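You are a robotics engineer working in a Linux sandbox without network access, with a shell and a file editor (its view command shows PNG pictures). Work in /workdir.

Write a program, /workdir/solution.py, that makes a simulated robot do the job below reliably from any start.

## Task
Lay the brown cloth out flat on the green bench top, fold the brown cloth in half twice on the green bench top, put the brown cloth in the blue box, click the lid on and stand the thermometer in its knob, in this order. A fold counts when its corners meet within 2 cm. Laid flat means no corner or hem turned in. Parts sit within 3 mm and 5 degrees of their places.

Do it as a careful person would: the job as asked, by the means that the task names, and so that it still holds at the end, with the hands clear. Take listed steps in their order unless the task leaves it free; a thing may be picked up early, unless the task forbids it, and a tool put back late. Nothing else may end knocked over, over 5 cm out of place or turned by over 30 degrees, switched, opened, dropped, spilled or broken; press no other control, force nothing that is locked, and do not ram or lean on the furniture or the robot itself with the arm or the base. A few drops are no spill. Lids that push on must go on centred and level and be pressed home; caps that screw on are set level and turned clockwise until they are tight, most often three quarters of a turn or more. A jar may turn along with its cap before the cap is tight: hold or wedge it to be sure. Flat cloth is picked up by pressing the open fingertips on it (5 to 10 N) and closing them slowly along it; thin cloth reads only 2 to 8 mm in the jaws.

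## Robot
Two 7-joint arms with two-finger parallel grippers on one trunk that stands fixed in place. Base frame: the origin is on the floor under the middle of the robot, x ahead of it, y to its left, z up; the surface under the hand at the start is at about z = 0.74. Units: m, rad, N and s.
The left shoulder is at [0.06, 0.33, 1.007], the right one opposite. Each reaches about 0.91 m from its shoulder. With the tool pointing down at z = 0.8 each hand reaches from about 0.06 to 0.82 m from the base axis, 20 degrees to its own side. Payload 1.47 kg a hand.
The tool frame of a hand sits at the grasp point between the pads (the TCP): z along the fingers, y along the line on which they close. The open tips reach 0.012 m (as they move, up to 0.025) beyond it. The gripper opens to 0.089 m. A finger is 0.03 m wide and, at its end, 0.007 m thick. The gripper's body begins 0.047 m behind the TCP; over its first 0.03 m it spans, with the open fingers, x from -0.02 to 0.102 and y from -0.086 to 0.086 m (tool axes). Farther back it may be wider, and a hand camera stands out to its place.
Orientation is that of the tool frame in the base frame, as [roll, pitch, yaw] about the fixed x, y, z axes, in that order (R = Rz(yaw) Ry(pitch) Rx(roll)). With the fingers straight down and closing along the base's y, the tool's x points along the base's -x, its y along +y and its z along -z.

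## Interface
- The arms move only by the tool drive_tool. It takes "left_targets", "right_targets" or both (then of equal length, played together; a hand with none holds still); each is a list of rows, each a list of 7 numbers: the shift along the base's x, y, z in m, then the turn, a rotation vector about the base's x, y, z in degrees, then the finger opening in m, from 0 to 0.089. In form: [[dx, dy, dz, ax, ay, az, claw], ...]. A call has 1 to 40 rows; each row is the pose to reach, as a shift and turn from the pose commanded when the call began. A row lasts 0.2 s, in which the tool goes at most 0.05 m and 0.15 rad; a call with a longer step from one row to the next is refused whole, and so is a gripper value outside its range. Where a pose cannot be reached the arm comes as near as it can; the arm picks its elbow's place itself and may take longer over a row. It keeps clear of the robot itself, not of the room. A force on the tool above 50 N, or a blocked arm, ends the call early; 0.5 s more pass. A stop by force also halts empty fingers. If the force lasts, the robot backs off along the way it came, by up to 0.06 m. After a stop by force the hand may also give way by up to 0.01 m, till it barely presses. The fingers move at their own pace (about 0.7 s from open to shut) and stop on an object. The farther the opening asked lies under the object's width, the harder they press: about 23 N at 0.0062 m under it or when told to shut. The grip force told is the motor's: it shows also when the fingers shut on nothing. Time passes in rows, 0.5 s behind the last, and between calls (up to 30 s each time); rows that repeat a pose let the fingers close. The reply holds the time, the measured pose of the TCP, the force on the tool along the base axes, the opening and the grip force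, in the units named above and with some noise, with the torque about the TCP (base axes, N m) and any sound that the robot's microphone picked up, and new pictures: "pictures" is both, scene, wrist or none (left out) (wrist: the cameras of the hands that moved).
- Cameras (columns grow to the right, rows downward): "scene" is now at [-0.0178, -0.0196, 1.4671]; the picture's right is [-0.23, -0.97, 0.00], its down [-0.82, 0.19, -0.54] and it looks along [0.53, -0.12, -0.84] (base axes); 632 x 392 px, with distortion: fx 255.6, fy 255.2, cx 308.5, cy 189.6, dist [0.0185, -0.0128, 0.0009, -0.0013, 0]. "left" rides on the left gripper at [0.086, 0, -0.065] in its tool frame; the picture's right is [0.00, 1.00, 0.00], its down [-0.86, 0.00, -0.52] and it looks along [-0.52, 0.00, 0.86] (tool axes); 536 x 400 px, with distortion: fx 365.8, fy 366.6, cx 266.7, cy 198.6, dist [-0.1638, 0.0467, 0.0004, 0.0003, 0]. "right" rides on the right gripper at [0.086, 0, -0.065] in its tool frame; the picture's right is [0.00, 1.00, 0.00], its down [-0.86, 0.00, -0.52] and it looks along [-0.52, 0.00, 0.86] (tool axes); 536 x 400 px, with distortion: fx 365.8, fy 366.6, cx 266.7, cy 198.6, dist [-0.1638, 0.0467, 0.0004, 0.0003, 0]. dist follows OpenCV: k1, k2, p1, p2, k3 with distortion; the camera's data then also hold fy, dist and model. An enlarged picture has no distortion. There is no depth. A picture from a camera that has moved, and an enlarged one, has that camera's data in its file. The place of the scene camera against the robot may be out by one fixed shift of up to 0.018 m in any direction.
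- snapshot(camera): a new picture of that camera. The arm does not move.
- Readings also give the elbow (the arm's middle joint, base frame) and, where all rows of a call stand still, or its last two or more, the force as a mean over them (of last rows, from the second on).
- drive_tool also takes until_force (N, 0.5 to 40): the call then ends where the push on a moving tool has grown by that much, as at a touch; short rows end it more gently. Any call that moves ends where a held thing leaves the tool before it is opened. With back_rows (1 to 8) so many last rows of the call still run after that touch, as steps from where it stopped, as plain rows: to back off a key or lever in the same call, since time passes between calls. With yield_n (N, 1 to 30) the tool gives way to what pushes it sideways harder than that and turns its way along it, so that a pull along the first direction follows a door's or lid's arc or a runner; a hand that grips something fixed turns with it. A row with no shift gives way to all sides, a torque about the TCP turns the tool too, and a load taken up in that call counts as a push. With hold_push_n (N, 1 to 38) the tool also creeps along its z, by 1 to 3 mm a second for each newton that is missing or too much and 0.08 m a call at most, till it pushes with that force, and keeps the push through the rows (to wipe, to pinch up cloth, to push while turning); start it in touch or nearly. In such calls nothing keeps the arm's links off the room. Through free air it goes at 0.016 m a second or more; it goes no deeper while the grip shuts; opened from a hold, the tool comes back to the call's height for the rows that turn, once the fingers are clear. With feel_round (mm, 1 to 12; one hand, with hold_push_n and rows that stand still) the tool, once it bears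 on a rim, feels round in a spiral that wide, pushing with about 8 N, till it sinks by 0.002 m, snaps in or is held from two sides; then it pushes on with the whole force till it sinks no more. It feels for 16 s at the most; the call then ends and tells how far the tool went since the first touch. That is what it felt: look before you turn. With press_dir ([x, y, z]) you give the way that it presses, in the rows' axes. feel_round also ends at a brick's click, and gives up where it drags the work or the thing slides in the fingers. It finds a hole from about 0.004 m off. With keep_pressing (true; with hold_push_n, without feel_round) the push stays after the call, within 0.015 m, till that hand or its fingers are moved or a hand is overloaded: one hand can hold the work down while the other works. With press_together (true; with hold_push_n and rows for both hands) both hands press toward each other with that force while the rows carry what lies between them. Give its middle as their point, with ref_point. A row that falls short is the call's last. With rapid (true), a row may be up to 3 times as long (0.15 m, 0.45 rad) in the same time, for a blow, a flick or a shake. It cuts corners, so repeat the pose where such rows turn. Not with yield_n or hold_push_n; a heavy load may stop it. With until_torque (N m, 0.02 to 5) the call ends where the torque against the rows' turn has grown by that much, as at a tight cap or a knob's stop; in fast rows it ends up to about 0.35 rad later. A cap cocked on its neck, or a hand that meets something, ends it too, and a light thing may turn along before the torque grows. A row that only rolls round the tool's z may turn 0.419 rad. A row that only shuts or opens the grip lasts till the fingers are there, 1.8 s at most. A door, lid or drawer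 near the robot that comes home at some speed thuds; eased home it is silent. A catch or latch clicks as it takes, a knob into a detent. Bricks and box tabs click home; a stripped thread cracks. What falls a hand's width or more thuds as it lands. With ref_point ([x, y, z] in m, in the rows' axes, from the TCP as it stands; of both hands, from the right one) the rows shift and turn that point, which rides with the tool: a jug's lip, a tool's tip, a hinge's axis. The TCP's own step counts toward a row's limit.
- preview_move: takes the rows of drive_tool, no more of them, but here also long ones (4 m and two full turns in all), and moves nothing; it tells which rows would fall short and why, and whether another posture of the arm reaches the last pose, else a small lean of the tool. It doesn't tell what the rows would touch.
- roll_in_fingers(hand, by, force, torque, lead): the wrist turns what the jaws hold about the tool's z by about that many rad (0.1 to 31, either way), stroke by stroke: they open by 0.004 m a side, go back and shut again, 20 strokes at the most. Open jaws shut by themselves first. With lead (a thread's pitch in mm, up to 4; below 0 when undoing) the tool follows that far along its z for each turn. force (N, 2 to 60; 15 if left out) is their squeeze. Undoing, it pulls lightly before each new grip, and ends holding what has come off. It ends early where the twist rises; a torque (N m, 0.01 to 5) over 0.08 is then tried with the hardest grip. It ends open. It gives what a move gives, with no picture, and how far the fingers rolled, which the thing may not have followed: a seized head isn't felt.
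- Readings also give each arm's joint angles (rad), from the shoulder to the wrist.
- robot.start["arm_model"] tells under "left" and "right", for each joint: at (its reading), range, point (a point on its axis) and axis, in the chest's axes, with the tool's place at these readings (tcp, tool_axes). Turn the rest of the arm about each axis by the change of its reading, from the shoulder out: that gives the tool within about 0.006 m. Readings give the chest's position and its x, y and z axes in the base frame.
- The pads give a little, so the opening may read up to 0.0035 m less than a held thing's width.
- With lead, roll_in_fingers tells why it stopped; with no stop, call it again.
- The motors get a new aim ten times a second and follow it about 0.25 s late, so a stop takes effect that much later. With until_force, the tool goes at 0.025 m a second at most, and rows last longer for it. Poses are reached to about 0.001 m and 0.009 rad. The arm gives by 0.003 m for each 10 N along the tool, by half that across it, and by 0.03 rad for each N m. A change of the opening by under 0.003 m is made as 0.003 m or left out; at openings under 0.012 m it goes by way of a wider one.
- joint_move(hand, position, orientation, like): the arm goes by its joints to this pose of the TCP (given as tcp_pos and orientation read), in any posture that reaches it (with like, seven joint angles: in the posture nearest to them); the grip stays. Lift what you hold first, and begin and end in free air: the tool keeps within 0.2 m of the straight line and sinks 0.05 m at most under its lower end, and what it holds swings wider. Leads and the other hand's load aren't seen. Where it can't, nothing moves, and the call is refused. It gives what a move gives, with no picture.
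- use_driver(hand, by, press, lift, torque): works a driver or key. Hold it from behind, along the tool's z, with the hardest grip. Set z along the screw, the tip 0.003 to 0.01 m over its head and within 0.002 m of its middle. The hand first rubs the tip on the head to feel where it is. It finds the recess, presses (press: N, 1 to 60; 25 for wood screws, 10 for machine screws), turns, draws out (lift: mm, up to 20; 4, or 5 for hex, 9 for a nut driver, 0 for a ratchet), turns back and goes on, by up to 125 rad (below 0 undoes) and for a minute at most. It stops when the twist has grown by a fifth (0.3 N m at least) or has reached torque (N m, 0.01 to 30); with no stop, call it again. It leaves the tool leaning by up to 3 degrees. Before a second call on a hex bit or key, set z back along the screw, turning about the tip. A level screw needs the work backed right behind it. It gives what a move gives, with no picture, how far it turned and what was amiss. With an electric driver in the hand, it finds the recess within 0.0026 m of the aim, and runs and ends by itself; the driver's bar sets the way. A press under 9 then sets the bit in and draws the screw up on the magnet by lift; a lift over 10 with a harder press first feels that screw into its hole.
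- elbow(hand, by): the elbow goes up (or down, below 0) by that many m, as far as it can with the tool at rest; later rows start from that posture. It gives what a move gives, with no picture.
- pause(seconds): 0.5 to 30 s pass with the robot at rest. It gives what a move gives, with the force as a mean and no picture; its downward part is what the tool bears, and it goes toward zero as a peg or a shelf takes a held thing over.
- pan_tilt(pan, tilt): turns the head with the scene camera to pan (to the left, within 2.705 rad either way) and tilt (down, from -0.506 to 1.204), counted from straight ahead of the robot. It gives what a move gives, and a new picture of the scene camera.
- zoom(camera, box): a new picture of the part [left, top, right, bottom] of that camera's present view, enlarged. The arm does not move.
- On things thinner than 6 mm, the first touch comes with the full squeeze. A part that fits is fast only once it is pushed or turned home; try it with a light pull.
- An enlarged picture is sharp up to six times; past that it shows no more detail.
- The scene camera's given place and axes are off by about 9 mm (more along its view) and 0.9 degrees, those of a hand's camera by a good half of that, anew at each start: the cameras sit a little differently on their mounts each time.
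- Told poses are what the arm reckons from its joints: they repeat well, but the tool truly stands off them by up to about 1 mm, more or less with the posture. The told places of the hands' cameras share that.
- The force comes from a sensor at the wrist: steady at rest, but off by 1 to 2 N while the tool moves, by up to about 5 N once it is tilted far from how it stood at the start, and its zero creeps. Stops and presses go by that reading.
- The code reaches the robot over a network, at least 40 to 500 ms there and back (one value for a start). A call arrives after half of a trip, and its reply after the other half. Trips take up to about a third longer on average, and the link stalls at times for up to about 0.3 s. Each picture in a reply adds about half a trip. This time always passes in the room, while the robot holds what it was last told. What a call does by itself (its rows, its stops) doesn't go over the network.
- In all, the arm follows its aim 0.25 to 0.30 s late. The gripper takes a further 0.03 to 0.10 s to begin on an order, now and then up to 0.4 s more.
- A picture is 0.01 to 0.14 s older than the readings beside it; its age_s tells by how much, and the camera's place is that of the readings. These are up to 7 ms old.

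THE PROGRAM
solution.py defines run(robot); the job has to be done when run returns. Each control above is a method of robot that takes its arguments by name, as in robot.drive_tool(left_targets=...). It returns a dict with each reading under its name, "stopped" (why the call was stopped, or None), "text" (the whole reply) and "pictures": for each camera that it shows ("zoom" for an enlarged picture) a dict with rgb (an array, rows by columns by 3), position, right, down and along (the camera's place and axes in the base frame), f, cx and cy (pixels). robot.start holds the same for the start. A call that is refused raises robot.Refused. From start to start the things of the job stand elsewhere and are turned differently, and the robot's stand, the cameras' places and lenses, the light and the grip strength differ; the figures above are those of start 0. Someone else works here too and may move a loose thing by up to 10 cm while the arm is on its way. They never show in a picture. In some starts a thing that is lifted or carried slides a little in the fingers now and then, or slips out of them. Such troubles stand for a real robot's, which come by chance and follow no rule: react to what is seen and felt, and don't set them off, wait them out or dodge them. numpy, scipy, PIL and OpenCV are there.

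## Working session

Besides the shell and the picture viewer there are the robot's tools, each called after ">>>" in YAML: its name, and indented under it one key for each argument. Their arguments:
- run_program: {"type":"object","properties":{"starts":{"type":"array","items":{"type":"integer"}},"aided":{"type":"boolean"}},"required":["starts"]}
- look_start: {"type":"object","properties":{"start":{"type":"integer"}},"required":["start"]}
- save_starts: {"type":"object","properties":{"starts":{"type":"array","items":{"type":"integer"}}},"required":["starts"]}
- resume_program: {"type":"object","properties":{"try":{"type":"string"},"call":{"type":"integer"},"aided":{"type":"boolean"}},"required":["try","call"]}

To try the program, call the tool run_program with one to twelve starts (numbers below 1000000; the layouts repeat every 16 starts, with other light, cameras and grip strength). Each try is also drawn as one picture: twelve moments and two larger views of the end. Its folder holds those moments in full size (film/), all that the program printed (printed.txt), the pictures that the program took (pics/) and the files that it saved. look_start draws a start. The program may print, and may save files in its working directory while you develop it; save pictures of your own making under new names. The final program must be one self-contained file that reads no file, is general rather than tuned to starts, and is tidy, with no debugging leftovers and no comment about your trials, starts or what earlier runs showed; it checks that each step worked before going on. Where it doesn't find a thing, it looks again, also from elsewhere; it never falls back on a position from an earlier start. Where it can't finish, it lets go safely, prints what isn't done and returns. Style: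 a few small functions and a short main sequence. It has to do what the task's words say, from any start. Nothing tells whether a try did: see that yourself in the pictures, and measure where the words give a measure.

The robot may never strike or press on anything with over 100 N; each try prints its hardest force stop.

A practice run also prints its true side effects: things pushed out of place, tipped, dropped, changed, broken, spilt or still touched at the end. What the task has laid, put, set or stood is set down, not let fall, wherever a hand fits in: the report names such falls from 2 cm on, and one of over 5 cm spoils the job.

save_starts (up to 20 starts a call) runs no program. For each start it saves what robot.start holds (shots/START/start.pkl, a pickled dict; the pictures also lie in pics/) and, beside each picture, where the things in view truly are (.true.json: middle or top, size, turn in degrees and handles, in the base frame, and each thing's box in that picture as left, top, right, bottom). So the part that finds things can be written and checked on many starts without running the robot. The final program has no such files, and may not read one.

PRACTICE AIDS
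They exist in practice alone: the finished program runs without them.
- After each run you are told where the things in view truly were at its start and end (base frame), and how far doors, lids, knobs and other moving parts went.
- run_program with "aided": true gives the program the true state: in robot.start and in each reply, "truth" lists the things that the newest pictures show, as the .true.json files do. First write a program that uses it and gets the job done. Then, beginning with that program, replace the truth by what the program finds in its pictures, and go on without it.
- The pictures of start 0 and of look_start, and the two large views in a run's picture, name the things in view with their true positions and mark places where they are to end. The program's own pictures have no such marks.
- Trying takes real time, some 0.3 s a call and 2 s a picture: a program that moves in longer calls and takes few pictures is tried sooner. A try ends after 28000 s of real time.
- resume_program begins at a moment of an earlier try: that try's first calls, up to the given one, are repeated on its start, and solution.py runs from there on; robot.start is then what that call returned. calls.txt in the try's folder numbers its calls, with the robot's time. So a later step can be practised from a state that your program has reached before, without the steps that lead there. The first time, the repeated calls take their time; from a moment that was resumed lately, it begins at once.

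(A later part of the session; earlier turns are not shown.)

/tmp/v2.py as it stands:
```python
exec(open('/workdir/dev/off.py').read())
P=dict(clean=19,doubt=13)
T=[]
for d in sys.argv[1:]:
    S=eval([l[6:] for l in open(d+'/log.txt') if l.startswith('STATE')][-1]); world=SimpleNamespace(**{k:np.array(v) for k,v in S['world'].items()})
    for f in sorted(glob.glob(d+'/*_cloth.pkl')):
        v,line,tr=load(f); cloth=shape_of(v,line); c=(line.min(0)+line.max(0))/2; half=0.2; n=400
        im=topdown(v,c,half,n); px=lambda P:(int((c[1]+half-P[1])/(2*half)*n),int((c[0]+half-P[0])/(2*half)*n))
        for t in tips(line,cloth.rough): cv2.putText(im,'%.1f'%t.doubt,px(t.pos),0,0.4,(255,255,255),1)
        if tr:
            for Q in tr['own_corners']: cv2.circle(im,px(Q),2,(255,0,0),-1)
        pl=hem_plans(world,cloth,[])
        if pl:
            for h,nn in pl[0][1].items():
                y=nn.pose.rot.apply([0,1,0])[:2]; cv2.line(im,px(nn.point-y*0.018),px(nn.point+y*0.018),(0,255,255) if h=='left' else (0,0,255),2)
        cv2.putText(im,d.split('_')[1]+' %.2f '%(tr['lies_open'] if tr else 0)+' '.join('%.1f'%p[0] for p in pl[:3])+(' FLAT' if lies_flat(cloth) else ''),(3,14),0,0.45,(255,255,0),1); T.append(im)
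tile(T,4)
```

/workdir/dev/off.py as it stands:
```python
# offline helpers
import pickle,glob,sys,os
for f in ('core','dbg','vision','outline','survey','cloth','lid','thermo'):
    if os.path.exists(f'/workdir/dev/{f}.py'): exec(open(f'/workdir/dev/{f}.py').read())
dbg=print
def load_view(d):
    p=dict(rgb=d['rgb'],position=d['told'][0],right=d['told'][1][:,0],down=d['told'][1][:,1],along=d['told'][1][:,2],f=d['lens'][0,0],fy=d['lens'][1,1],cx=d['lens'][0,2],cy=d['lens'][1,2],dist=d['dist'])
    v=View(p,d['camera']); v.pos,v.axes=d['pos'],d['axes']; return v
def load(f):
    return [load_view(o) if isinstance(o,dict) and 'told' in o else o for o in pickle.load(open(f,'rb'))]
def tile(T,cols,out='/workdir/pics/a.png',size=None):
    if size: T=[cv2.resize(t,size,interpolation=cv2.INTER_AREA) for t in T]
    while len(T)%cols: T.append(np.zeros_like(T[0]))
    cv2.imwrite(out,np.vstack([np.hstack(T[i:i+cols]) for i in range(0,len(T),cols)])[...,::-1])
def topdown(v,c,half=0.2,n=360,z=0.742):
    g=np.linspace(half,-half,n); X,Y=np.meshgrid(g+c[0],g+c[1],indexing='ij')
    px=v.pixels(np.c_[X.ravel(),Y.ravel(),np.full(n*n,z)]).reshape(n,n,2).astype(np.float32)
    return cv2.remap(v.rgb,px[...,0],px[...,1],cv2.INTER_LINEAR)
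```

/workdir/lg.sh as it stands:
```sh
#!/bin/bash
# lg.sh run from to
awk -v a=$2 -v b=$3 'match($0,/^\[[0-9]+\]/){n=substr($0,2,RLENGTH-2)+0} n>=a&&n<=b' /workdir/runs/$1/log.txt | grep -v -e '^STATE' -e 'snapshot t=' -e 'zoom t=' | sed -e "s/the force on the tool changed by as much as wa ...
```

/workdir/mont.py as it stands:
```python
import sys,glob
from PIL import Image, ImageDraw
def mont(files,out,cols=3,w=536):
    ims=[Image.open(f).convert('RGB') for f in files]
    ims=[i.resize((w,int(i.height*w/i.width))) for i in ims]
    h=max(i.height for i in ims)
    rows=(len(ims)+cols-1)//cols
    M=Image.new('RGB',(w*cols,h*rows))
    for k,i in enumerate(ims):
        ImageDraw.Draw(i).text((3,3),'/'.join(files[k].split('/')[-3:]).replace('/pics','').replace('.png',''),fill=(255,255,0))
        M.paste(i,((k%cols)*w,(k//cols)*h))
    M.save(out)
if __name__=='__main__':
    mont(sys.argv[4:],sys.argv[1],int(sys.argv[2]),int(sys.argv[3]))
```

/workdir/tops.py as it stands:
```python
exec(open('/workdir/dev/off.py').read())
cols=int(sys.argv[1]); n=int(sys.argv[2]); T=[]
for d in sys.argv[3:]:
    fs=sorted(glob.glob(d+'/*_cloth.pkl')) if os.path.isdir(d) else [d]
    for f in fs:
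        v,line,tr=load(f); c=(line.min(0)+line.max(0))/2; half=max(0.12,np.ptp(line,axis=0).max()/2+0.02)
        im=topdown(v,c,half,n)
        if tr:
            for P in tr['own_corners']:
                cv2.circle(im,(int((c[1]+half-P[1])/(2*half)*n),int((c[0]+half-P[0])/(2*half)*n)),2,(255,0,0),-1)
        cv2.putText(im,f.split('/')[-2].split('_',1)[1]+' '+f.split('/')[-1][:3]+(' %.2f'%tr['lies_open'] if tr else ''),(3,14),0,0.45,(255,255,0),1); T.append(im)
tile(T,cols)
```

>>> resume_program:
  try: "015_start12"
  call: 71
  aided: true

```text
start 12: the program ran to its end; ended at 328 s after 54 calls; force stops 0; side effects: none; picture: runs/016_start12/film.png
truly, at the start (base frame, m): brown cloth middle [0.55, 0.034, 0.756], its own corners [[0.599, 0.068, 0.741], [0.645, 0.004, 0.741], [0.436, -0.078, 0.743], [0.498, 0.145, 0.742]], 32% lying open; green bench top top [0.7, 0.05, 0.74], turned -90.0 degrees; blue box top [0.57, -0.275, 0.798], turned -90.0 degrees; thermometer middle [0.478, 0.463, 0.76], turned 168.0 degrees; white lid middle [0.755, 0.235, 0.76], turned -170.0 degrees; thermometer stand middle [0.43, 0.375, 0.758], turned -90.0 degrees; blue box middle [0.57, -0.275, 0.791], turned -90.0 degrees
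truly, at the end (base frame, m): brown cloth middle [0.562, -0.228, 0.818], its own corners [[0.528, -0.117, 0.781], [0.62, -0.188, 0.799], [0.668, -0.24, 0.801], [0.568, -0.138, 0.776]], 28% lying open; green bench top top [0.7, 0.05, 0.74], turned -90.0 degrees; blue box top [0.57, -0.275, 0.798], turned -90.0 degrees; thermometer middle [0.478, 0.463, 0.76], turned 168.0 degrees; white lid middle [0.736, 0.435, 0.76], turned -180.0 degrees; thermometer stand middle [0.43, 0.375, 0.758], turned -90.0 degrees; blue box middle [0.57, -0.275, 0.791], turned -90.0 degrees
real 1798209035.009475 1798209942.4765933
```

>>> run_program:
  starts: [7,8,0,6]
  aided: true

```text
start 7: the program ran to its end; ended at 203 s after 71 calls; force stops 0; side effects: none; picture: runs/017_start7/film.png
truly, at the start (base frame, m): brown cloth middle [0.442, 0.07, 0.758], its own corners [[0.457, 0.14, 0.741], [0.532, 0.1, 0.741], [0.34, -0.013, 0.741], [0.354, 0.171, 0.742]], 31% lying open; green bench top top [0.6, 0.05, 0.74], turned -90.0 degrees; blue box top [0.47, -0.275, 0.798], turned -90.0 degrees; thermometer middle [0.291, 0.289, 0.76], turned -15.0 degrees; white lid middle [0.652, 0.374, 0.76], turned 45.0 degrees; blue box middle [0.47, -0.275, 0.791], turned -90.0 degrees; thermometer stand middle [0.341, 0.375, 0.758], turned -81.0 degrees
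truly, at the end (base frame, m): brown cloth middle [0.521, 0.083, 0.741], its own corners [[0.68, 0.249, 0.741], [0.685, -0.074, 0.747], [0.361, -0.085, 0.741], [0.354, 0.241, 0.744]], 100% lying open; green bench top top [0.6, 0.05, 0.74], turned -90.0 degrees; blue box top [0.47, -0.275, 0.798], turned -90.0 degrees; thermometer middle [0.291, 0.289, 0.76], turned -15.0 degrees; white lid middle [0.652, 0.434, 0.76], turned -1.0 degrees; thermometer stand middle [0.341, 0.375, 0.758], turned -81.0 degrees; blue box middle [0.47, -0.275, 0.791], turned -90.0 degrees
real 1798210101.334507 1798210654.651512

start 8: the program crashed; ended at 34 s after 16 calls; force stops 0; side effects: none; picture: runs/017_start8/film.png
truly, at the start (base frame, m): brown cloth middle [0.397, 0.034, 0.757], its own corners [[0.457, 0.062, 0.741], [0.497, -0.005, 0.743], [0.279, 0.01, 0.741], [0.369, 0.16, 0.742]], 31% lying open; green bench top top [0.55, 0.05, 0.74], turned -90.0 degrees; blue box top [0.42, -0.275, 0.798], turned -90.0 degrees; thermometer middle [0.298, 0.465, 0.76], turned 0.0 degrees; white lid middle [0.584, 0.379, 0.76], turned -17.0 degrees; blue box middle [0.42, -0.275, 0.791], turned -90.0 degrees; thermometer stand middle [0.28, 0.375, 0.758], turned -90.0 degrees
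truly, at the end (base frame, m): brown cloth middle [0.397, 0.034, 0.757], its own corners [[0.457, 0.062, 0.741], [0.497, -0.005, 0.743], [0.279, 0.01, 0.741], [0.369, 0.16, 0.742]], 31% lying open; green bench top top [0.55, 0.05, 0.74], turned -90.0 degrees; blue box top [0.42, -0.275, 0.798], turned -90.0 degrees; thermometer middle [0.298, 0.465, 0.76], turned 0.0 degrees; white lid middle [0.645, 0.421, 0.76], turned -18.0 degrees; thermometer stand middle [0.28, 0.375, 0.758], turned -90.0 degrees; blue box middle [0.42, -0.275, 0.791], turned -90.0 degrees
Traceback (most recent call last):
  File "solution.py", line 889, in run
    clear_lid(rig,world)
    ~~~~~~~~~^^^^^^^^^^^
  File "solution.py", line 857, in clear_lid
    shift_lid(rig, world, place, obstacles)
    ~~~~~~~~~^^^^^^^^^^^^^^^^^^^^^^^^^^^^^^
  File "solution.py", line 828, in shift_lid
    grip = take_lid(rig, world, "left", 150)
  File "solution.py", line 822, in take_lid
    raise Failed("the knob is not in the fingers")
<run_path>.Failed: the knob is not in the fingers

start 0: the program ran to its end; ended at 180 s after 69 calls; force stops 0; side effects: none; picture: runs/017_start0/film.png
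truly, at the start (base frame, m): brown cloth middle [0.44, -0.105, 0.758], its own corners [[0.477, -0.031, 0.741], [0.545, -0.1, 0.742], [0.331, -0.171, 0.741], [0.345, 0.009, 0.742]], 33% lying open; green bench top top [0.6, -0.1, 0.74], turned -90.0 degrees; blue box top [0.47, -0.425, 0.798], turned -90.0 degrees; thermometer middle [0.311, 0.16, 0.76], turned 68.0 degrees; white lid middle [0.599, 0.144, 0.76], turned 70.0 degrees; blue box middle [0.47, -0.425, 0.791], turned -90.0 degrees; thermometer stand middle [0.33, 0.225, 0.758], turned -90.0 degrees
truly, at the end (base frame, m): brown cloth middle [0.55, 0.053, 0.753], its own corners [[0.571, -0.037, 0.741], [0.583, 0.065, 0.756], [0.366, 0.07, 0.741], [0.622, 0.098, 0.741]], 32% lying open; green bench top top [0.6, -0.1, 0.74], turned -90.0 degrees; blue box top [0.47, -0.425, 0.798], turned -90.0 degrees; thermometer middle [0.311, 0.16, 0.76], turned 68.0 degrees; white lid middle [0.603, 0.304, 0.76], turned 88.0 degrees; blue box middle [0.47, -0.425, 0.791], turned -90.0 degrees; thermometer stand middle [0.33, 0.225, 0.758], turned -90.0 degrees
real 1798210103.140114 1798210623.1548536

start 6: the program ran to its end; ended at 209 s after 82 calls; force stops 0; side effects: none; picture: runs/017_start6/film.png
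truly, at the start (base frame, m): brown cloth middle [0.515, 0.082, 0.756], its own corners [[0.569, 0.121, 0.741], [0.618, 0.088, 0.752], [0.45, -0.022, 0.741], [0.506, 0.191, 0.742]], 33% lying open; green bench top top [0.65, 0.05, 0.74], turned -90.0 degrees; blue box top [0.52, -0.275, 0.798], turned -90.0 degrees; thermometer middle [0.492, 0.308, 0.76], turned 58.0 degrees; white lid middle [0.773, 0.264, 0.76], turned -107.0 degrees; blue box middle [0.52, -0.275, 0.791], turned -90.0 degrees; thermometer stand middle [0.38, 0.375, 0.758], turned -90.0 degrees
truly, at the end (base frame, m): brown cloth middle [0.509, 0.174, 0.746], its own corners [[0.721, 0.214, 0.741], [0.483, 0.096, 0.742], [0.323, 0.078, 0.75], [0.419, 0.145, 0.754]], 30% lying open; green bench top top [0.65, 0.05, 0.74], turned -90.0 degrees; blue box top [0.52, -0.275, 0.798], turned -90.0 degrees; thermometer middle [0.492, 0.308, 0.76], turned 58.0 degrees; white lid middle [0.735, 0.441, 0.76], turned -1.0 degrees; thermometer stand middle [0.38, 0.375, 0.758], turned -90.0 degrees; blue box middle [0.52, -0.275, 0.791], turned -90.0 degrees
real 1798210102.7015426 1798210815.3923693
```

```bash
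cd /workdir; python3 tops.py 5 380 runs/016_start12; cp pics/a.png pics/b.png; grep -h "TRUE\|SEEN\|half\|FAILED\|LOST" runs/016_start12/log.txt | cut -c1-200;  python3 /tmp/v2.py runs/017_start7 runs/017_start0 runs/017_start6; for s in 7 0 6; do echo == $s; grep -h "TRUE\|SEEN\|plans\|half\|FAILED\|LOST" runs/017_start$s/log.txt | sed 's/np.float64//g; s/array//g' | cut -c1-160; done; ./lg.sh 017_start8 9 20 250
```

```text
   TRUE cloth  [[0.398, 0.253, 0.755], [0.717, 0.249, 0.741], [0.716, -0.073, 0.746], [0.39, -0.064, 0.741]] 1.0 0.755
   SEEN sides [0.3281 0.3275 0.3278 0.323 ] blunt [0.0032 0.0015 0.0039 0.0093] ragged 0.0064 area 1.039
   TRUE cloth  [[0.397, 0.254, 0.753], [0.718, 0.25, 0.741], [0.717, -0.073, 0.745], [0.391, -0.063, 0.741]] 1.0 0.753
   SEEN sides [0.3278 0.3269 0.3273 0.3235] blunt [0.0036 0.0013 0.0023 0.0077] ragged 0.0057 area 1.039
half 0.14642877921750888
   TRUE cloth  [[0.743, 0.089, 0.741], [0.738, 0.084, 0.741], [0.459, -0.08, 0.748], [0.465, -0.074, 0.741]] 0.51 0.752
   SEEN sides [0.1612 0.3328 0.1604 0.3291] blunt [0.0044 0.0024 0.0084 0.0027] ragged 0.0062 area 0.520
half 0.06259870354736231
   TRUE cloth  [[0.662, 0.103, 0.741], [0.632, 0.032, 0.741], [0.601, 0.007, 0.741], [0.632, 0.116, 0.741]] 0.28 0.779
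   SEEN sides [0.234  0.1618 0.1762 0.1661] blunt [0.016  0.0436 0.0107 0.0032] ragged 0.0380 area 0.291
   TRUE cloth  [[0.528, -0.117, 0.781], [0.62, -0.188, 0.799], [0.668, -0.24, 0.801], [0.568, -0.138, 0.776]] 0.28 0.852
   SEEN sides [0.1547 0.2305 0.1286 0.2466] blunt [0.0154 0.0366 0.0098 0.0036] ragged 0.0380 area 0.307
== 7
   TRUE cloth  [[0.457, 0.14, 0.741], [0.532, 0.1, 0.741], [0.34, -0.013, 0.741], [0.354, 0.171, 0.742]] 0.31 0.809
   SEEN sides [0.2122 0.1584 0.2114 0.1869] blunt [0.019  0.0181 0.0144 0.0128] ragged 0.0218 area 0.347
plans [((6.16), ([0.3488, 0.1355]), ([0.3356, 0.0111]), 6, (-1.0)), ((7.91), ([0.5177, 0.039 ]), ([ 0.3622, -0.0072]), 73, (1.0)), ((8.06), ([ 0.3622, -0.0072])
half 0.10549053446699388
   TRUE cloth  [[0.674, 0.249, 0.741], [0.635, -0.068, 0.751], [0.319, -0.026, 0.741], [0.365, 0.235, 0.741]] 0.91 0.762
   SEEN sides [0.3246 0.3276 0.3223 0.2782] blunt [0.0051 0.005  0.0093 0.01  ] ragged 0.0165 area 0.944
plans [((2.28), ([0.6602, 0.2117]), ([ 0.6304, -0.0296]), 7, (1.0)), ((2.82), ([ 0.3571, -0.021 ]), ([ 0.6033, -0.0548]), -82, (-1.0)), ((3.3), ([ 0.6033, -0.05
half 0.11145495802299694
   TRUE cloth  [[0.668, 0.247, 0.742], [0.664, -0.077, 0.747], [0.342, -0.074, 0.741], [0.349, 0.241, 0.752]] 1.0 0.752
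   SEEN sides [0.3266 0.3264 0.3276 0.3205] blunt [0.0025 0.0006 0.0022 0.0087] ragged 0.0063 area 1.032
plans [((2.39), ([0.3561, 0.217 ]), ([ 0.3545, -0.036 ]), 0, (-1.0)), ((2.58), ([ 0.3779, -0.0617]), ([ 0.6299, -0.0654]), -89, (-1.0)), ((2.65), ([ 0.6299, -0.
half 0.12030237119532884
   TRUE cloth  [[0.68, 0.249, 0.741], [0.685, -0.074, 0.747], [0.361, -0.085, 0.741], [0.354, 0.241, 0.744]] 1.0 0.747
   SEEN sides [0.3278 0.3251 0.3294 0.3268] blunt [0.0008 0.0006 0.003  0.0019] ragged 0.0039 area 1.047
== 0
   TRUE cloth  [[0.477, -0.031, 0.741], [0.545, -0.1, 0.742], [0.331, -0.171, 0.741], [0.345, 0.009, 0.742]] 0.33 0.8
   SEEN sides [0.2108 0.1451 0.228  0.183 ] blunt [0.0109 0.0142 0.0082 0.0134] ragged 0.0236 area 0.355
plans [((7.78), ([ 0.3389, -0.0247]), ([ 0.3317, -0.1274]), 4, (-1.0)), ((8.39), ([ 0.3389, -0.0247]), ([ 0.3763, -0.1746]), -14, (-1.0)), ((9.01), ([ 0.3389, -
half 0.09891974534252453
   TRUE cloth  [[0.675, 0.051, 0.741], [0.573, -0.206, 0.741], [0.283, -0.144, 0.741], [0.358, 0.09, 0.742]] 0.88 0.761
   SEEN sides [0.323  0.334  0.3127 0.2722] blunt [0.0159 0.0332 0.0102 0.0068] ragged 0.0245 area 0.915
plans [((2.55), ([0.3957, 0.0764]), ([0.6347, 0.0468]), -82, (1.0)), ((2.55), ([0.6347, 0.0468]), ([0.3957, 0.0764]), 97, (-1.0)), ((2.85), ([ 0.321 , -0.1465])
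half 0.11053341725905244
   TRUE cloth  [[0.674, -0.224, 0.741], [0.391, -0.202, 0.741], [0.342, 0.087, 0.741], [0.659, 0.097, 0.742]] 0.96 0.754
   SEEN sides [0.3284 0.3258 0.3262 0.315 ] blunt [0.0333 0.0052 0.0007 0.0061] ragged 0.0237 area 1.013
plans [((2.17), ([0.3536, 0.0481]), ([ 0.3769, -0.1903]), -5, (-1.0)), ((2.52), ([0.6246, 0.0823]), ([0.3781, 0.0724]), 87, (-1.0)), ((2.62), ([0.3781, 0.0724])
LOST
   TRUE cloth  [[0.571, -0.037, 0.741], [0.583, 0.065, 0.756], [0.366, 0.07, 0.741], [0.622, 0.098, 0.741]] 0.32 0.78
   SEEN sides [0.1597 0.1455 0.3305 0.2404] blunt [0.0161 0.0187 0.0042 0.0305] ragged 0.0154 area 0.322
== 6
   TRUE cloth  [[0.569, 0.121, 0.741], [0.618, 0.088, 0.752], [0.45, -0.022, 0.741], [0.506, 0.191, 0.742]] 0.33 0.792
   SEEN sides [0.2398 0.1542 0.2138 0.193 ] blunt [0.0228 0.0449 0.0097 0.0378] ragged 0.0442 area 0.337
plans [((6.43), ([0.4766, 0.1741]), ([0.4245, 0.0126]), 17, (-1.0)), ((7.05), ([0.4359, 0.1497]), ([0.4245, 0.0126]), 4, (-1.0)), ((9.93), ([0.5987, 0.1429]), (
half 0.1276652902669022
   TRUE cloth  [[0.67, 0.272, 0.741], [0.675, -0.05, 0.742], [0.369, -0.067, 0.746], [0.345, 0.256, 0.744]] 0.98 0.753
   SEEN sides [0.3173 0.3209 0.3279 0.326 ] blunt [0.0113 0.0024 0.0032 0.0006] ragged 0.0109 area 1.014
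plans [((1.94), ([0.6605, 0.2345]), ([ 0.6641, -0.0093]), 0, (1.0)), ((2.98), ([0.6328, 0.2566]), ([0.3849, 0.2453]), 87, (-1.0)), ((3.68), ([ 0.3938, -0.0476])
half 0.12890477455005223
   TRUE cloth  [[0.669, 0.217, 0.741], [0.414, 0.128, 0.742], [0.264, 0.186, 0.7], [0.354, 0.211, 0.749]] 0.31 0.771
   SEEN sides [0.122  0.2938 0.3433 0.1218] blunt [0.003  0.0134 0.0012 0.0067] ragged 0.0381 area 0.307
plans [((8.33), ([0.2927, 0.1905]), ([0.4134, 0.167 ]), -78, (-1.0)), ((8.36), ([0.4134, 0.167 ]), ([0.2927, 0.1905]), 101, (1.0)), ((8.53), ([0.6432, 0.2208]),
FAILED the fingers do not catch the cloth
   TRUE cloth  [[0.721, 0.214, 0.741], [0.483, 0.096, 0.742], [0.323, 0.078, 0.75], [0.419, 0.145, 0.754]] 0.3 0.771
   SEEN sides [0.4594 0.096  0.2982 0.1487] blunt [0.0022 0.0489 0.001  0.0019] ragged 0.0326 area 0.297
[9] survey  t=18.6 | l [0.5465,0.3884,0.9999] y0 l[0,0] F[-0.2,0.0,0.1] w0.0887 | r [0.3759,-0.2742,1.0906] y-0 l[0,0] F[0.1,0.5,0.1] w0.0887
calibrated 0.344412909243241 {'box': ([ 0.4193,-0.2753,-0.1271]),'lid': ([ 0.5846, 0.3798,72.8708])} {'left': ([-0.0052, 0.0037, 0.0061, 0.0044, 0.0063, 0.0103]),'right': ([-0.0017,-0.0061,-0.0158,-0.0035,-0.0003,-0.0001]),'scene': ([-0.0104, 0.0036,
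[10] park  t=22.6 | l [0.3498,0.4389,1.1006] y90 l[0,0] F[-0.7,-0.3,-0.1] w0.0887 q[-2.2,0.9,2.4,2.1,-0.6,1.8,-1.3] | r [0.3496,-0.4406,1.0999] y-90 l[0,0] F[0.0,0.0,0.0] w0.0887 q[0.4,-0.7,-0.5,2.2,-0.3,1.6,-1.6]
[11] reset_posture<park joint_move t=27.1 | l [0.35,0.4399,1.0997] y90 l[0,0] F[-0.5,0.2,0.1] w0.0887 q[0.6,-0.7,-0.6,2.1,-0.4,1.6,-1.5]
lid to [ 0.5846  0.4398 90.    ] [([0.2796,0.3783]),([0.3129,0.4911])]
[15] go<take_lid<shift_lid  t=31.4 | l [0.5847,0.3807,0.8314] y150 l[0,0] F[-0.1,-0.2,0.5] w0.0601
[16] go<take_lid<shift_lid  t=32.7 | l [0.5846,0.3802,0.7812] y150 l[0,0] F[-0.1,0.2,0.3] w0.0601
[17] go<take_lid<shift_lid  t=34.3 | l [0.5848,0.3795,0.7804] y150 l[0,0] F[-0.1,0.0,0.3] w0.0
```

View /workdir/pics/b.png

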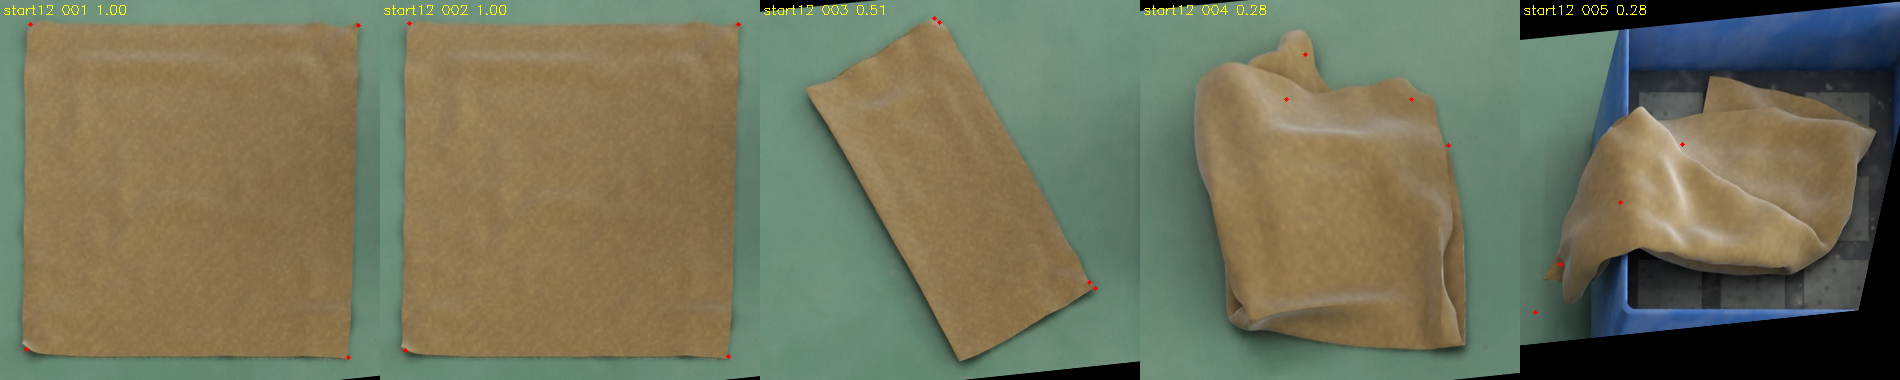

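View /workdir/pics/a.png

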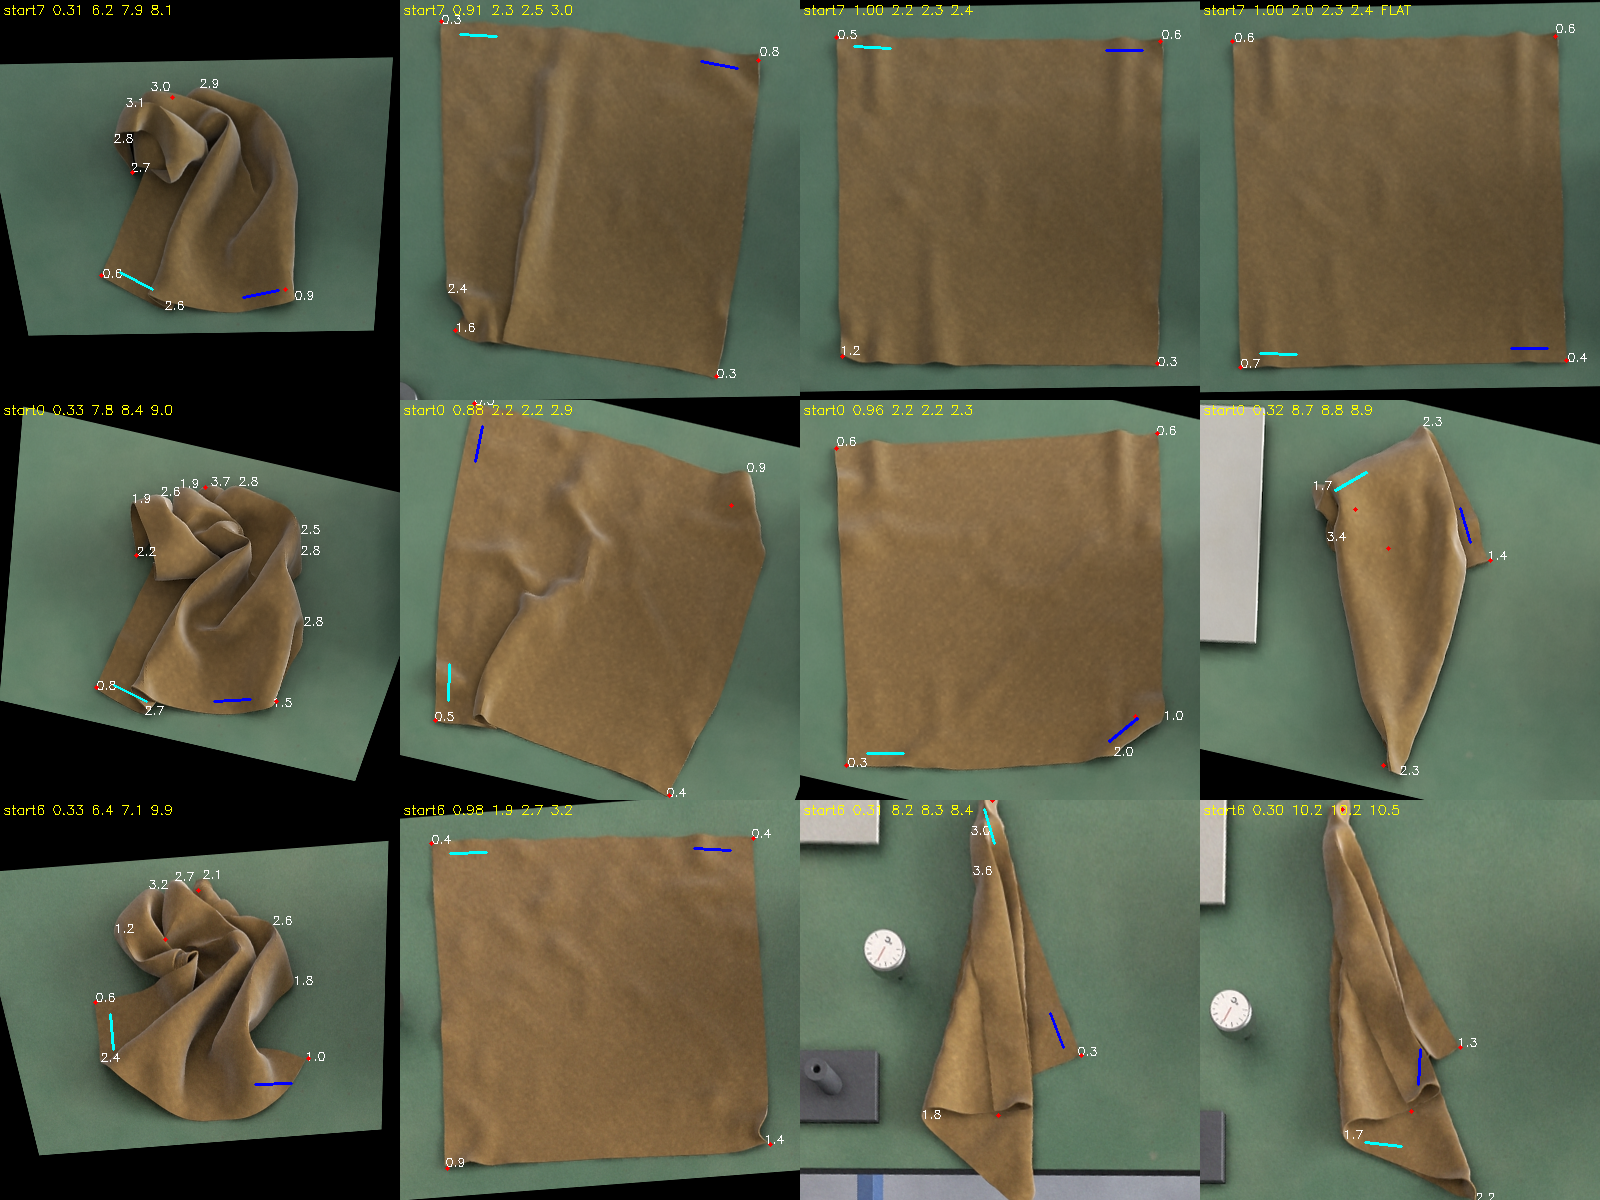

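```bash
cd /workdir && ./lg.sh 017_start6 44 58 330; echo; ./lg.sh 017_start0 56 68 330; echo; ./lg.sh 016_start12 12 42 300; ls runs/016_start12/pics | grep png | tr '\n' ' '
```

```text
   TRUE cloth  [[0.67,0.272,0.741],[0.675,-0.05,0.742],[0.369,-0.067,0.746],[0.345,0.256,0.744]] 0.98 0.753
   SEEN sides [0.3173 0.3209 0.3279 0.326 ] blunt [0.0113 0.0024 0.0032 0.0006] ragged 0.0109 area 1.014
plans [((1.94),([0.6605,0.2345]),([ 0.6641,-0.0093]),0,(1.0)),((2.98),([0.6328,0.2566]),([0.3849,0.2453]),87,(-1.0)),((3.68),([ 0.3938,-0.0476]),([ 0.6383,-0.0376]),-92,(-1.0))]
[45] go<pinch<spread_once  t=109.2 | l [0.6608,0.2348,0.8048] y2 l[0,0] F[-0.1,0.3,-0.1] w0.0365 | r [0.6639,-0.0097,0.8045] y-183 l[0,0] F[-0.1,-0.1,-0.2] w0.0358
[46] go<pinch<spread_once  t=110.5 | l [0.6602,0.2339,0.7707] y2 l[0,0] F[-0.1,0.1,-0.4] w0.0365 | r [0.6653,-0.0087,0.7711] y-183 l[0,0] F[0.4,0.1,0.5] w0.0358
[47] press<pinch<spread_once  t=112.5 | l [0.6618,0.2338,0.7663] y2 l[1,0] F[0.1,-0.4,7.1] w0.0365 | r [0.6661,-0.0081,0.7658] y-183 l[0,0] F[-0.2,-0.2,7.5] w0.0365
[48] press<pinch<spread_once  t=119.9 | l [0.6626,0.2286,0.7668] y1 l[1,0] F[1.0,-5.5,7.0] w0.0051 | r [0.6652,-0.0023,0.7662] y-183 l[0,1] F[-0.7,4.7,9.0] w0.0058
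[49] go<hang_and_lay<spread_once  t=127.3 | l [0.243,0.2045,1.0786] y-0 l[-1,0] F[-0.1,-12.2,-0.4] w0.0026 | r [0.2431,-0.0313,1.0786] y-180 l[0,0] F[0.6,12.5,0.6] w0.0077
[50] hang_and_lay<spread_once  t=128.3 | l [0.2436,0.2171,1.0805] y-0 l[-1,1] F[-0.1,0.1,0.0] w0.0026 | r [0.2446,-0.0447,1.0785] y-180 l[0,-1] F[0.3,-0.4,-0.1] w0.0 stopped in row 3 (right hand): the held thing left the tool; the commanded pose is now the measured one
half 0.12890477455005223
[51] go<hang_and_lay<spread_once  t=134.6 | l [0.6457,0.2152,0.7706] y-0 l[0,0] F[0.0,0.0,0.4] w0.0026 | r [0.6441,-0.0427,0.7709] y-180 l[0,0] F[0.2,0.2,0.2] w0.0
[52] press<smooth_out<spread_once  t=137.4 | l [0.6554,0.233,0.7677] y-0 l[0,0] F[-0.6,-0.2,2.8] w0.0365 | r [0.6543,-0.0606,0.7641] y-179 l[0,0] F[-1.1,0.7,3.1] w0.0365
[53] go<smooth_out<spread_once  t=138.8 | l [0.655,0.2333,0.8267] y-0 l[0,0] F[-0.3,0.4,-0.3] w0.0365 | r [0.6541,-0.0611,0.8234] y-179 l[0,0] F[-0.2,0.0,-0.2] w0.0365
[54] park  t=143.1 | l [0.3512,0.4397,1.0998] y90 l[0,0] F[-0.1,-0.2,0.1] w0.089 q[-0.1,-0.6,-0.2,2.2,-0.1,1.5,-1.8] | r [0.351,-0.4399,1.1006] y-90 l[0,0] F[0.1,-0.2,0.6] w0.0883 q[0.3,-0.6,-0.4,2.2,-0.2,1.6,-1.7]
[55] reset_posture<park joint_move t=145.4 | l [0.3496,0.4401,1.0993] y90 l[0,0] F[0.0,0.0,0.1] w0.089 q[0.6,-0.7,-0.6,2.2,-0.4,1.6,-1.5]
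   TRUE cloth  [[0.669,0.217,0.741],[0.414,0.128,0.742],[0.264,0.186,0.7],[0.354,0.211,0.749]] 0.31 0.771
   SEEN sides [0.122  0.2938 0.3433 0.1218] blunt [0.003  0.0134 0.0012 0.0067] ragged 0.0381 area 0.307
plans [((8.33),([0.2927,0.1905]),([0.4134,0.167 ]),-78,(-1.0)),((8.36),([0.4134,0.167 ]),([0.2927,0.1905]),101,(1.0)),((8.53),([0.6432,0.2208]),([0.4392,0.1531]),71,(1.0))]
[58] go<pinch<spread_once  t=151.4 | r [0.4127,0.1664,0.8048] y-154 l[0,0] F[0.1,0.1,0.3] w0.0355

[56] go<smooth_out<spread_once  t=136.3 | l [0.6528,0.0675,0.8255] y0 l[0,1] F[0.0,0.2,0.1] w0.0357 | r [0.6576,-0.1948,0.8245] y-180 l[0,-1] F[0.4,0.2,-0.4] w0.0361
[57] park  t=140.4 | l [0.3499,0.4394,1.0994] y90 l[0,0] F[0.0,0.0,-0.4] w0.0889 q[0.5,-0.7,-0.5,2.2,-0.3,1.6,-1.5] | r [0.3493,-0.44,1.1003] y-90 l[0,0] F[0.2,0.4,-0.4] w0.0889 q[0.3,-0.6,-0.4,2.2,-0.3,1.6,-1.6]
   TRUE cloth  [[0.674,-0.224,0.741],[0.391,-0.202,0.741],[0.342,0.087,0.741],[0.659,0.097,0.742]] 0.96 0.754
   SEEN sides [0.3284 0.3258 0.3262 0.315 ] blunt [0.0333 0.0052 0.0007 0.0061] ragged 0.0237 area 1.013
plans [((2.17),([0.3536,0.0481]),([ 0.3769,-0.1903]),-5,(-1.0)),((2.52),([0.6246,0.0823]),([0.3781,0.0724]),87,(-1.0)),((2.62),([0.3781,0.0724]),([0.6246,0.0823]),-92,(1.0))]
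[60] go<pinch<spread_once  t=145.5 | l [0.3534,0.0475,0.805] y-0 l[0,0] F[-0.1,0.1,0.3] w0.0357 | r [0.3778,-0.1894,0.8048] y-142 l[0,0] F[-0.1,0.7,-0.2] w0.0361
[61] go<pinch<spread_once  t=147.0 | l [0.3541,0.0493,0.7698] y-0 l[0,0] F[-0.1,0.2,0.2] w0.0357 | r [0.3769,-0.1913,0.77] y-142 l[0,0] F[0.1,0.3,-0.1] w0.0361
[62] press<pinch<spread_once  t=149.2 | l [0.3549,0.0476,0.7659] y-0 l[0,0] F[-1.0,0.6,8.6] w0.0361 | r [0.3781,-0.1908,0.7665] y-142 l[0,0] F[-0.1,-0.2,7.9] w0.0365
[63] press<pinch<spread_once  t=156.7 | l [0.3547,0.046,0.7664] y0 l[0,0] F[0.3,-2.2,7.6] w0.003 | r [0.379,-0.1897,0.7669] y-142 l[1,0] F[-0.3,1.4,10.5] w0.0011
[64] go<hang_and_lay<spread_once  t=164.3 | l [0.7736,0.0581,1.0809] y0 l[35,-13] F[0.7,0.7,0.5] w0.0027 | r [0.7728,-0.1836,1.0804] y-180 l[28,6] F[0.1,0.5,-0.1] w0.0004
LOST
[65] go<hang_and_lay<spread_once  t=170.6 | l [0.3749,0.0546,0.7708] y0 l[0,0] F[0.1,0.2,0.9] w0.0027 | r [0.3756,-0.182,0.7711] y-180 l[0,0] F[0.3,0.7,-0.2] w0.0004
[66] press<smooth_out<spread_once  t=174.1 | l [0.3648,0.0728,0.7681] y0 l[0,0] F[0.4,-0.6,2.8] w0.0361 | r [0.3669,-0.2,0.7646] y-180 l[0,0] F[1.3,0.6,2.4] w0.0365
[67] go<smooth_out<spread_once  t=175.6 | l [0.3642,0.0733,0.8271] y0 l[0,0] F[0.0,0.2,0.0] w0.0357 | r [0.3664,-0.1998,0.8234] y-180 l[0,0] F[0.0,0.4,-0.3] w0.0365
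[68] park  t=179.4 | l [0.3499,0.4405,1.0999] y90 l[0,0] F[0.1,0.0,-0.5] w0.0889 q[0.5,-0.7,-0.6,2.1,-0.3,1.6,-1.5] | r [0.3496,-0.4407,1.0996] y-90 l[0,0] F[0.2,0.6,-0.2] w0.0885 q[0.5,-0.7,-0.6,2.2,-0.3,1.6,-1.5]

[12] park<resumed  t=220.3 | l [0.3497,0.4394,1.0996] y90 l[0,0] F[-0.4,0.2,-0.3] w0.0889 q[1.0,-1.0,-0.7,2.1,-0.6,1.9,-1.2] | r [0.3492,-0.4399,1.0996] y-90 l[0,0] F[0.0,-0.5,0.1] w0.0889 q[0.7,-0.8,-0.6,2.1,-0.4,1.7,-1.4]
   TRUE cloth  [[0.397,0.254,0.753],[0.718,0.25,0.741],[0.717,-0.073,0.745],[0.391,-0.063,0.741]] 1.0 0.753
   SEEN sides [0.3278 0.3269 0.3273 0.3235] blunt [0.0036 0.0013 0.0023 0.0077] ragged 0.0057 area 1.039
[15] go<pinch<first_fold  t=224.9 | l [0.5542,0.2393,0.8053] y90 l[0,0] F[0.1,0.5,-0.3] w0.03 | r [0.5545,-0.054,0.8053] y-90 l[0,0] F[0.3,-0.5,-0.1] w0.03
[16] go<pinch<first_fold  t=226.6 | l [0.554,0.2397,0.7697] y90 l[0,0] F[0.2,0.3,-0.3] w0.03 | r [0.5534,-0.054,0.7701] y-90 l[0,0] F[0.1,-0.4,0.0] w0.03
[17] press<pinch<first_fold  t=228.7 | l [0.5549,0.2391,0.7666] y90 l[0,0] F[-0.8,0.4,7.1] w0.03 | r [0.5554,-0.0528,0.7661] y-90 l[0,1] F[-1.2,-0.8,8.6] w0.03
[18] press<pinch<first_fold  t=237.1 | l [0.5556,0.2384,0.7666] y90 l[0,0] F[-0.2,0.5,7.9] w0.0023 | r [0.5559,-0.0526,0.7658] y-90 l[0,0] F[-0.7,-0.2,8.0] w0.0023
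[19] go<hang_and_lay<first_fold  t=242.2 | l [0.7433,0.0513,0.9304] y30 l[13,-5] F[0.0,0.1,0.5] w0.0023 | r [0.4913,-0.0967,0.9291] y-150 l[0,0] F[0.6,0.0,-0.4] w0.0023
[20] hang_and_lay<first_fold<resumed  t=243.6 | l [0.7459,0.0506,0.931] y30 l[14,-5] F[-1.6,-0.4,-0.1] w0.0023 | r [0.4888,-0.0978,0.9322] y-150 l[0,0] F[1.5,0.5,-0.5] w0.0023 stopped in row 3 (right hand): FORCE
half 0.14642877921750888
[22] go<hang_and_lay<first_fold  t=248.0 | l [0.6507,0.216,0.7705] y30 l[13,-22] F[0.4,0.4,0.1] w0.0023 | r [0.396,0.0673,0.7701] y-150 l[13,-22] F[0.5,-0.5,-0.2] w0.0023
[23] go<slip_off<first_fold  t=249.9 | l [0.6509,0.2162,0.7706] y30 l[13,-22] F[0.3,0.1,-0.2] w0.0183 | r [0.3961,0.0673,0.7702] y-150 l[13,-22] F[0.5,-0.5,-0.2] w0.0175
[24] go<slip_off<first_fold  t=252.5 | l [0.6328,0.2469,0.8308] y30 l[13,-22] F[0.3,0.4,-0.3] w0.0183 | r [0.3786,0.0977,0.8306] y-150 l[13,-21] F[0.3,-0.5,-0.4] w0.0175
[25] park<resumed  t=256.4 | l [0.3502,0.4387,1.1003] y90 l[0,0] F[0.3,-0.1,-0.2] w0.0885 q[0.9,-0.9,-0.7,2.1,-0.6,1.8,-1.2] | r [0.3498,-0.4397,1.0989] y-90 l[0,0] F[0.4,-0.2,-0.5] w0.0889 q[1.2,-1.2,-0.7,2.1,-0.8,2.0,-1.0]
[26] reset_posture<park<resumed joint_move t=258.1 | r [0.3503,-0.4397,1.0998] y-90 l[0,0] F[0.2,-0.3,0.2] w0.0889 q[0.6,-0.7,-0.6,2.1,-0.4,1.6,-1.5]
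   TRUE cloth  [[0.743,0.089,0.741],[0.738,0.084,0.741],[0.459,-0.08,0.748],[0.465,-0.074,0.741]] 0.51 0.752
   SEEN sides [0.1612 0.3328 0.1604 0.3291] blunt [0.0044 0.0024 0.0084 0.0027] ragged 0.0062 area 0.520
[29] go<pinch<second_fold  t=265.7 | l [0.5275,0.1314,0.8043] y300 l[0,0] F[-0.2,0.2,-0.3] w0.0355 | r [0.6097,0.0129,0.805] y-150 l[0,0] F[0.4,-0.6,-0.7] w0.0374
[30] go<pinch<second_fold  t=267.3 | l [0.5272,0.1309,0.7705] y301 l[0,0] F[-0.2,0.1,-0.1] w0.0355 | r [0.6103,0.0143,0.7704] y-149 l[0,0] F[0.3,-0.5,-0.2] w0.0374
[31] press<pinch<second_fold  t=269.4 | l [0.5282,0.1294,0.7666] y301 l[0,0] F[-1.9,0.8,8.3] w0.0359 | r [0.6109,0.0157,0.7648] y-149 l[0,1] F[-1.6,-0.7,7.6] w0.0382
[32] press<pinch<second_fold  t=272.1 | l [0.5296,0.1288,0.7669] y301 l[1,0] F[-0.7,0.1,9.1] w0.0027 | r [0.6039,0.0304,0.7658] y-149 l[0,0] F[0.7,-2.3,8.7] w0.0023
[33] go<hang_and_lay<second_fold  t=276.5 | l [0.677,0.1486,0.9291] y270 l[0,0] F[0.3,0.1,-0.3] w0.0023 | r [0.6899,0.024,0.9285] y-180 l[8,5] F[-0.2,-0.4,0.0] w0.0023
[34] hang_and_lay<second_fold<resumed  t=277.7 | l [0.6787,0.1492,0.9347] y270 l[0,0] F[0.2,-1.5,-0.4] w0.0023 | r [0.6939,0.0209,0.9349] y-180 l[8,5] F[-0.1,0.8,0.0] w0.0023
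half 0.06259870354736231
[36] go<hang_and_lay<second_fold  t=281.7 | l [0.4893,0.1478,0.7717] y271 l[25,0] F[0.2,-0.7,0.4] w0.0023 | r [0.5032,0.0226,0.7716] y-180 l[0,0] F[0.4,0.5,0.2] w0.0023
[37] go<slip_off<second_fold  t=283.4 | l [0.4893,0.1481,0.7716] y271 l[25,0] F[-0.1,0.1,0.4] w0.0183 | r [0.5034,0.0223,0.7713] y-180 l[0,0] F[0.3,-0.3,0.1] w0.0175
[38] go<slip_off<second_fold  t=286.4 | l [0.4543,0.1479,0.8319] y271 l[25,0] F[-0.1,0.4,0.2] w0.0183 | r [0.5033,0.0029,0.8312] y-180 l[0,0] F[0.3,-0.5,0.1] w0.0175
[39] park<resumed  t=292.9 | l [0.3502,0.4404,1.0997] y90 l[0,0] F[0.0,0.2,-0.1] w0.0889 q[2.2,0.6,-2.8,2.2,0.2,1.6,-2.2] | r [0.3505,-0.4403,1.0996] y-90 l[0,0] F[0.0,-0.1,-0.3] w0.0885 q[0.9,-0.9,-0.7,2.1,-0.5,1.7,-1.3]
[40] reset_posture<park<resumed joint_move t=296.7 | l [0.3498,0.4398,1.1] y90 l[0,0] F[0.2,0.4,-0.3] w0.0889 q[0.6,-0.7,-0.6,2.2,-0.4,1.6,-1.5]
   TRUE cloth  [[0.662,0.103,0.741],[0.632,0.032,0.741],[0.601,0.007,0.741],[0.632,0.116,0.741]] 0.28 0.779
   SEEN sides [0.234  0.1618 0.1762 0.1661] blunt [0.016  0.0436 0.0107 0.0032] ragged 0.0380 area 0.291
096_scene.png 097_zoom.png 100_left.png 100_right.png 105_left.png 105_right.png 109_scene.png 110_zoom.png 113_left.png 113_right.png 114_left.png 114_right.png 118_scene.png 119_left.png 119_right.png 120_left.png 120_right.png 125_scene.png 126_zoom.png 129_left.png 129_right.png 130_left.png 130_right.png 134_scene.png 135_left.png 135_right.png 136_left.png 136_right.png 141_scene.png 142_zoom.png 145_right.png 146_right.png 149_scene.png 150_right.png 151_right.png 155_scene.png 156_zoom.png 
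```

```bash
cd /workdir && p=runs/016_start12/pics; python3 mont.py pics/a.png 4 470 $p/129_left.png $p/130_left.png $p/135_left.png $p/136_left.png $p/129_right.png $p/130_right.png $p/135_right.png $p/136_right.png; python3 - <<'E'
from PIL import Image
a=Image.open('/workdir/runs/016_start12/pics/134_scene.png').crop((150,20,400,220)).resize((750,600),Image.LANCZOS)
b=Image.open('/workdir/runs/016_start12/pics/142_zoom.png'); b=b.resize((int(b.width*600/b.height),600))
m=Image.open('/workdir/pics/a.png'); o=Image.new('RGB',(m.width,m.height+600)); o.paste(m,(0,0)); o.paste(a,(0,m.height)); o.paste(b,(760,m.height)); o.save('/workdir/pics/a.png')
E
```

```text
(no output)
```

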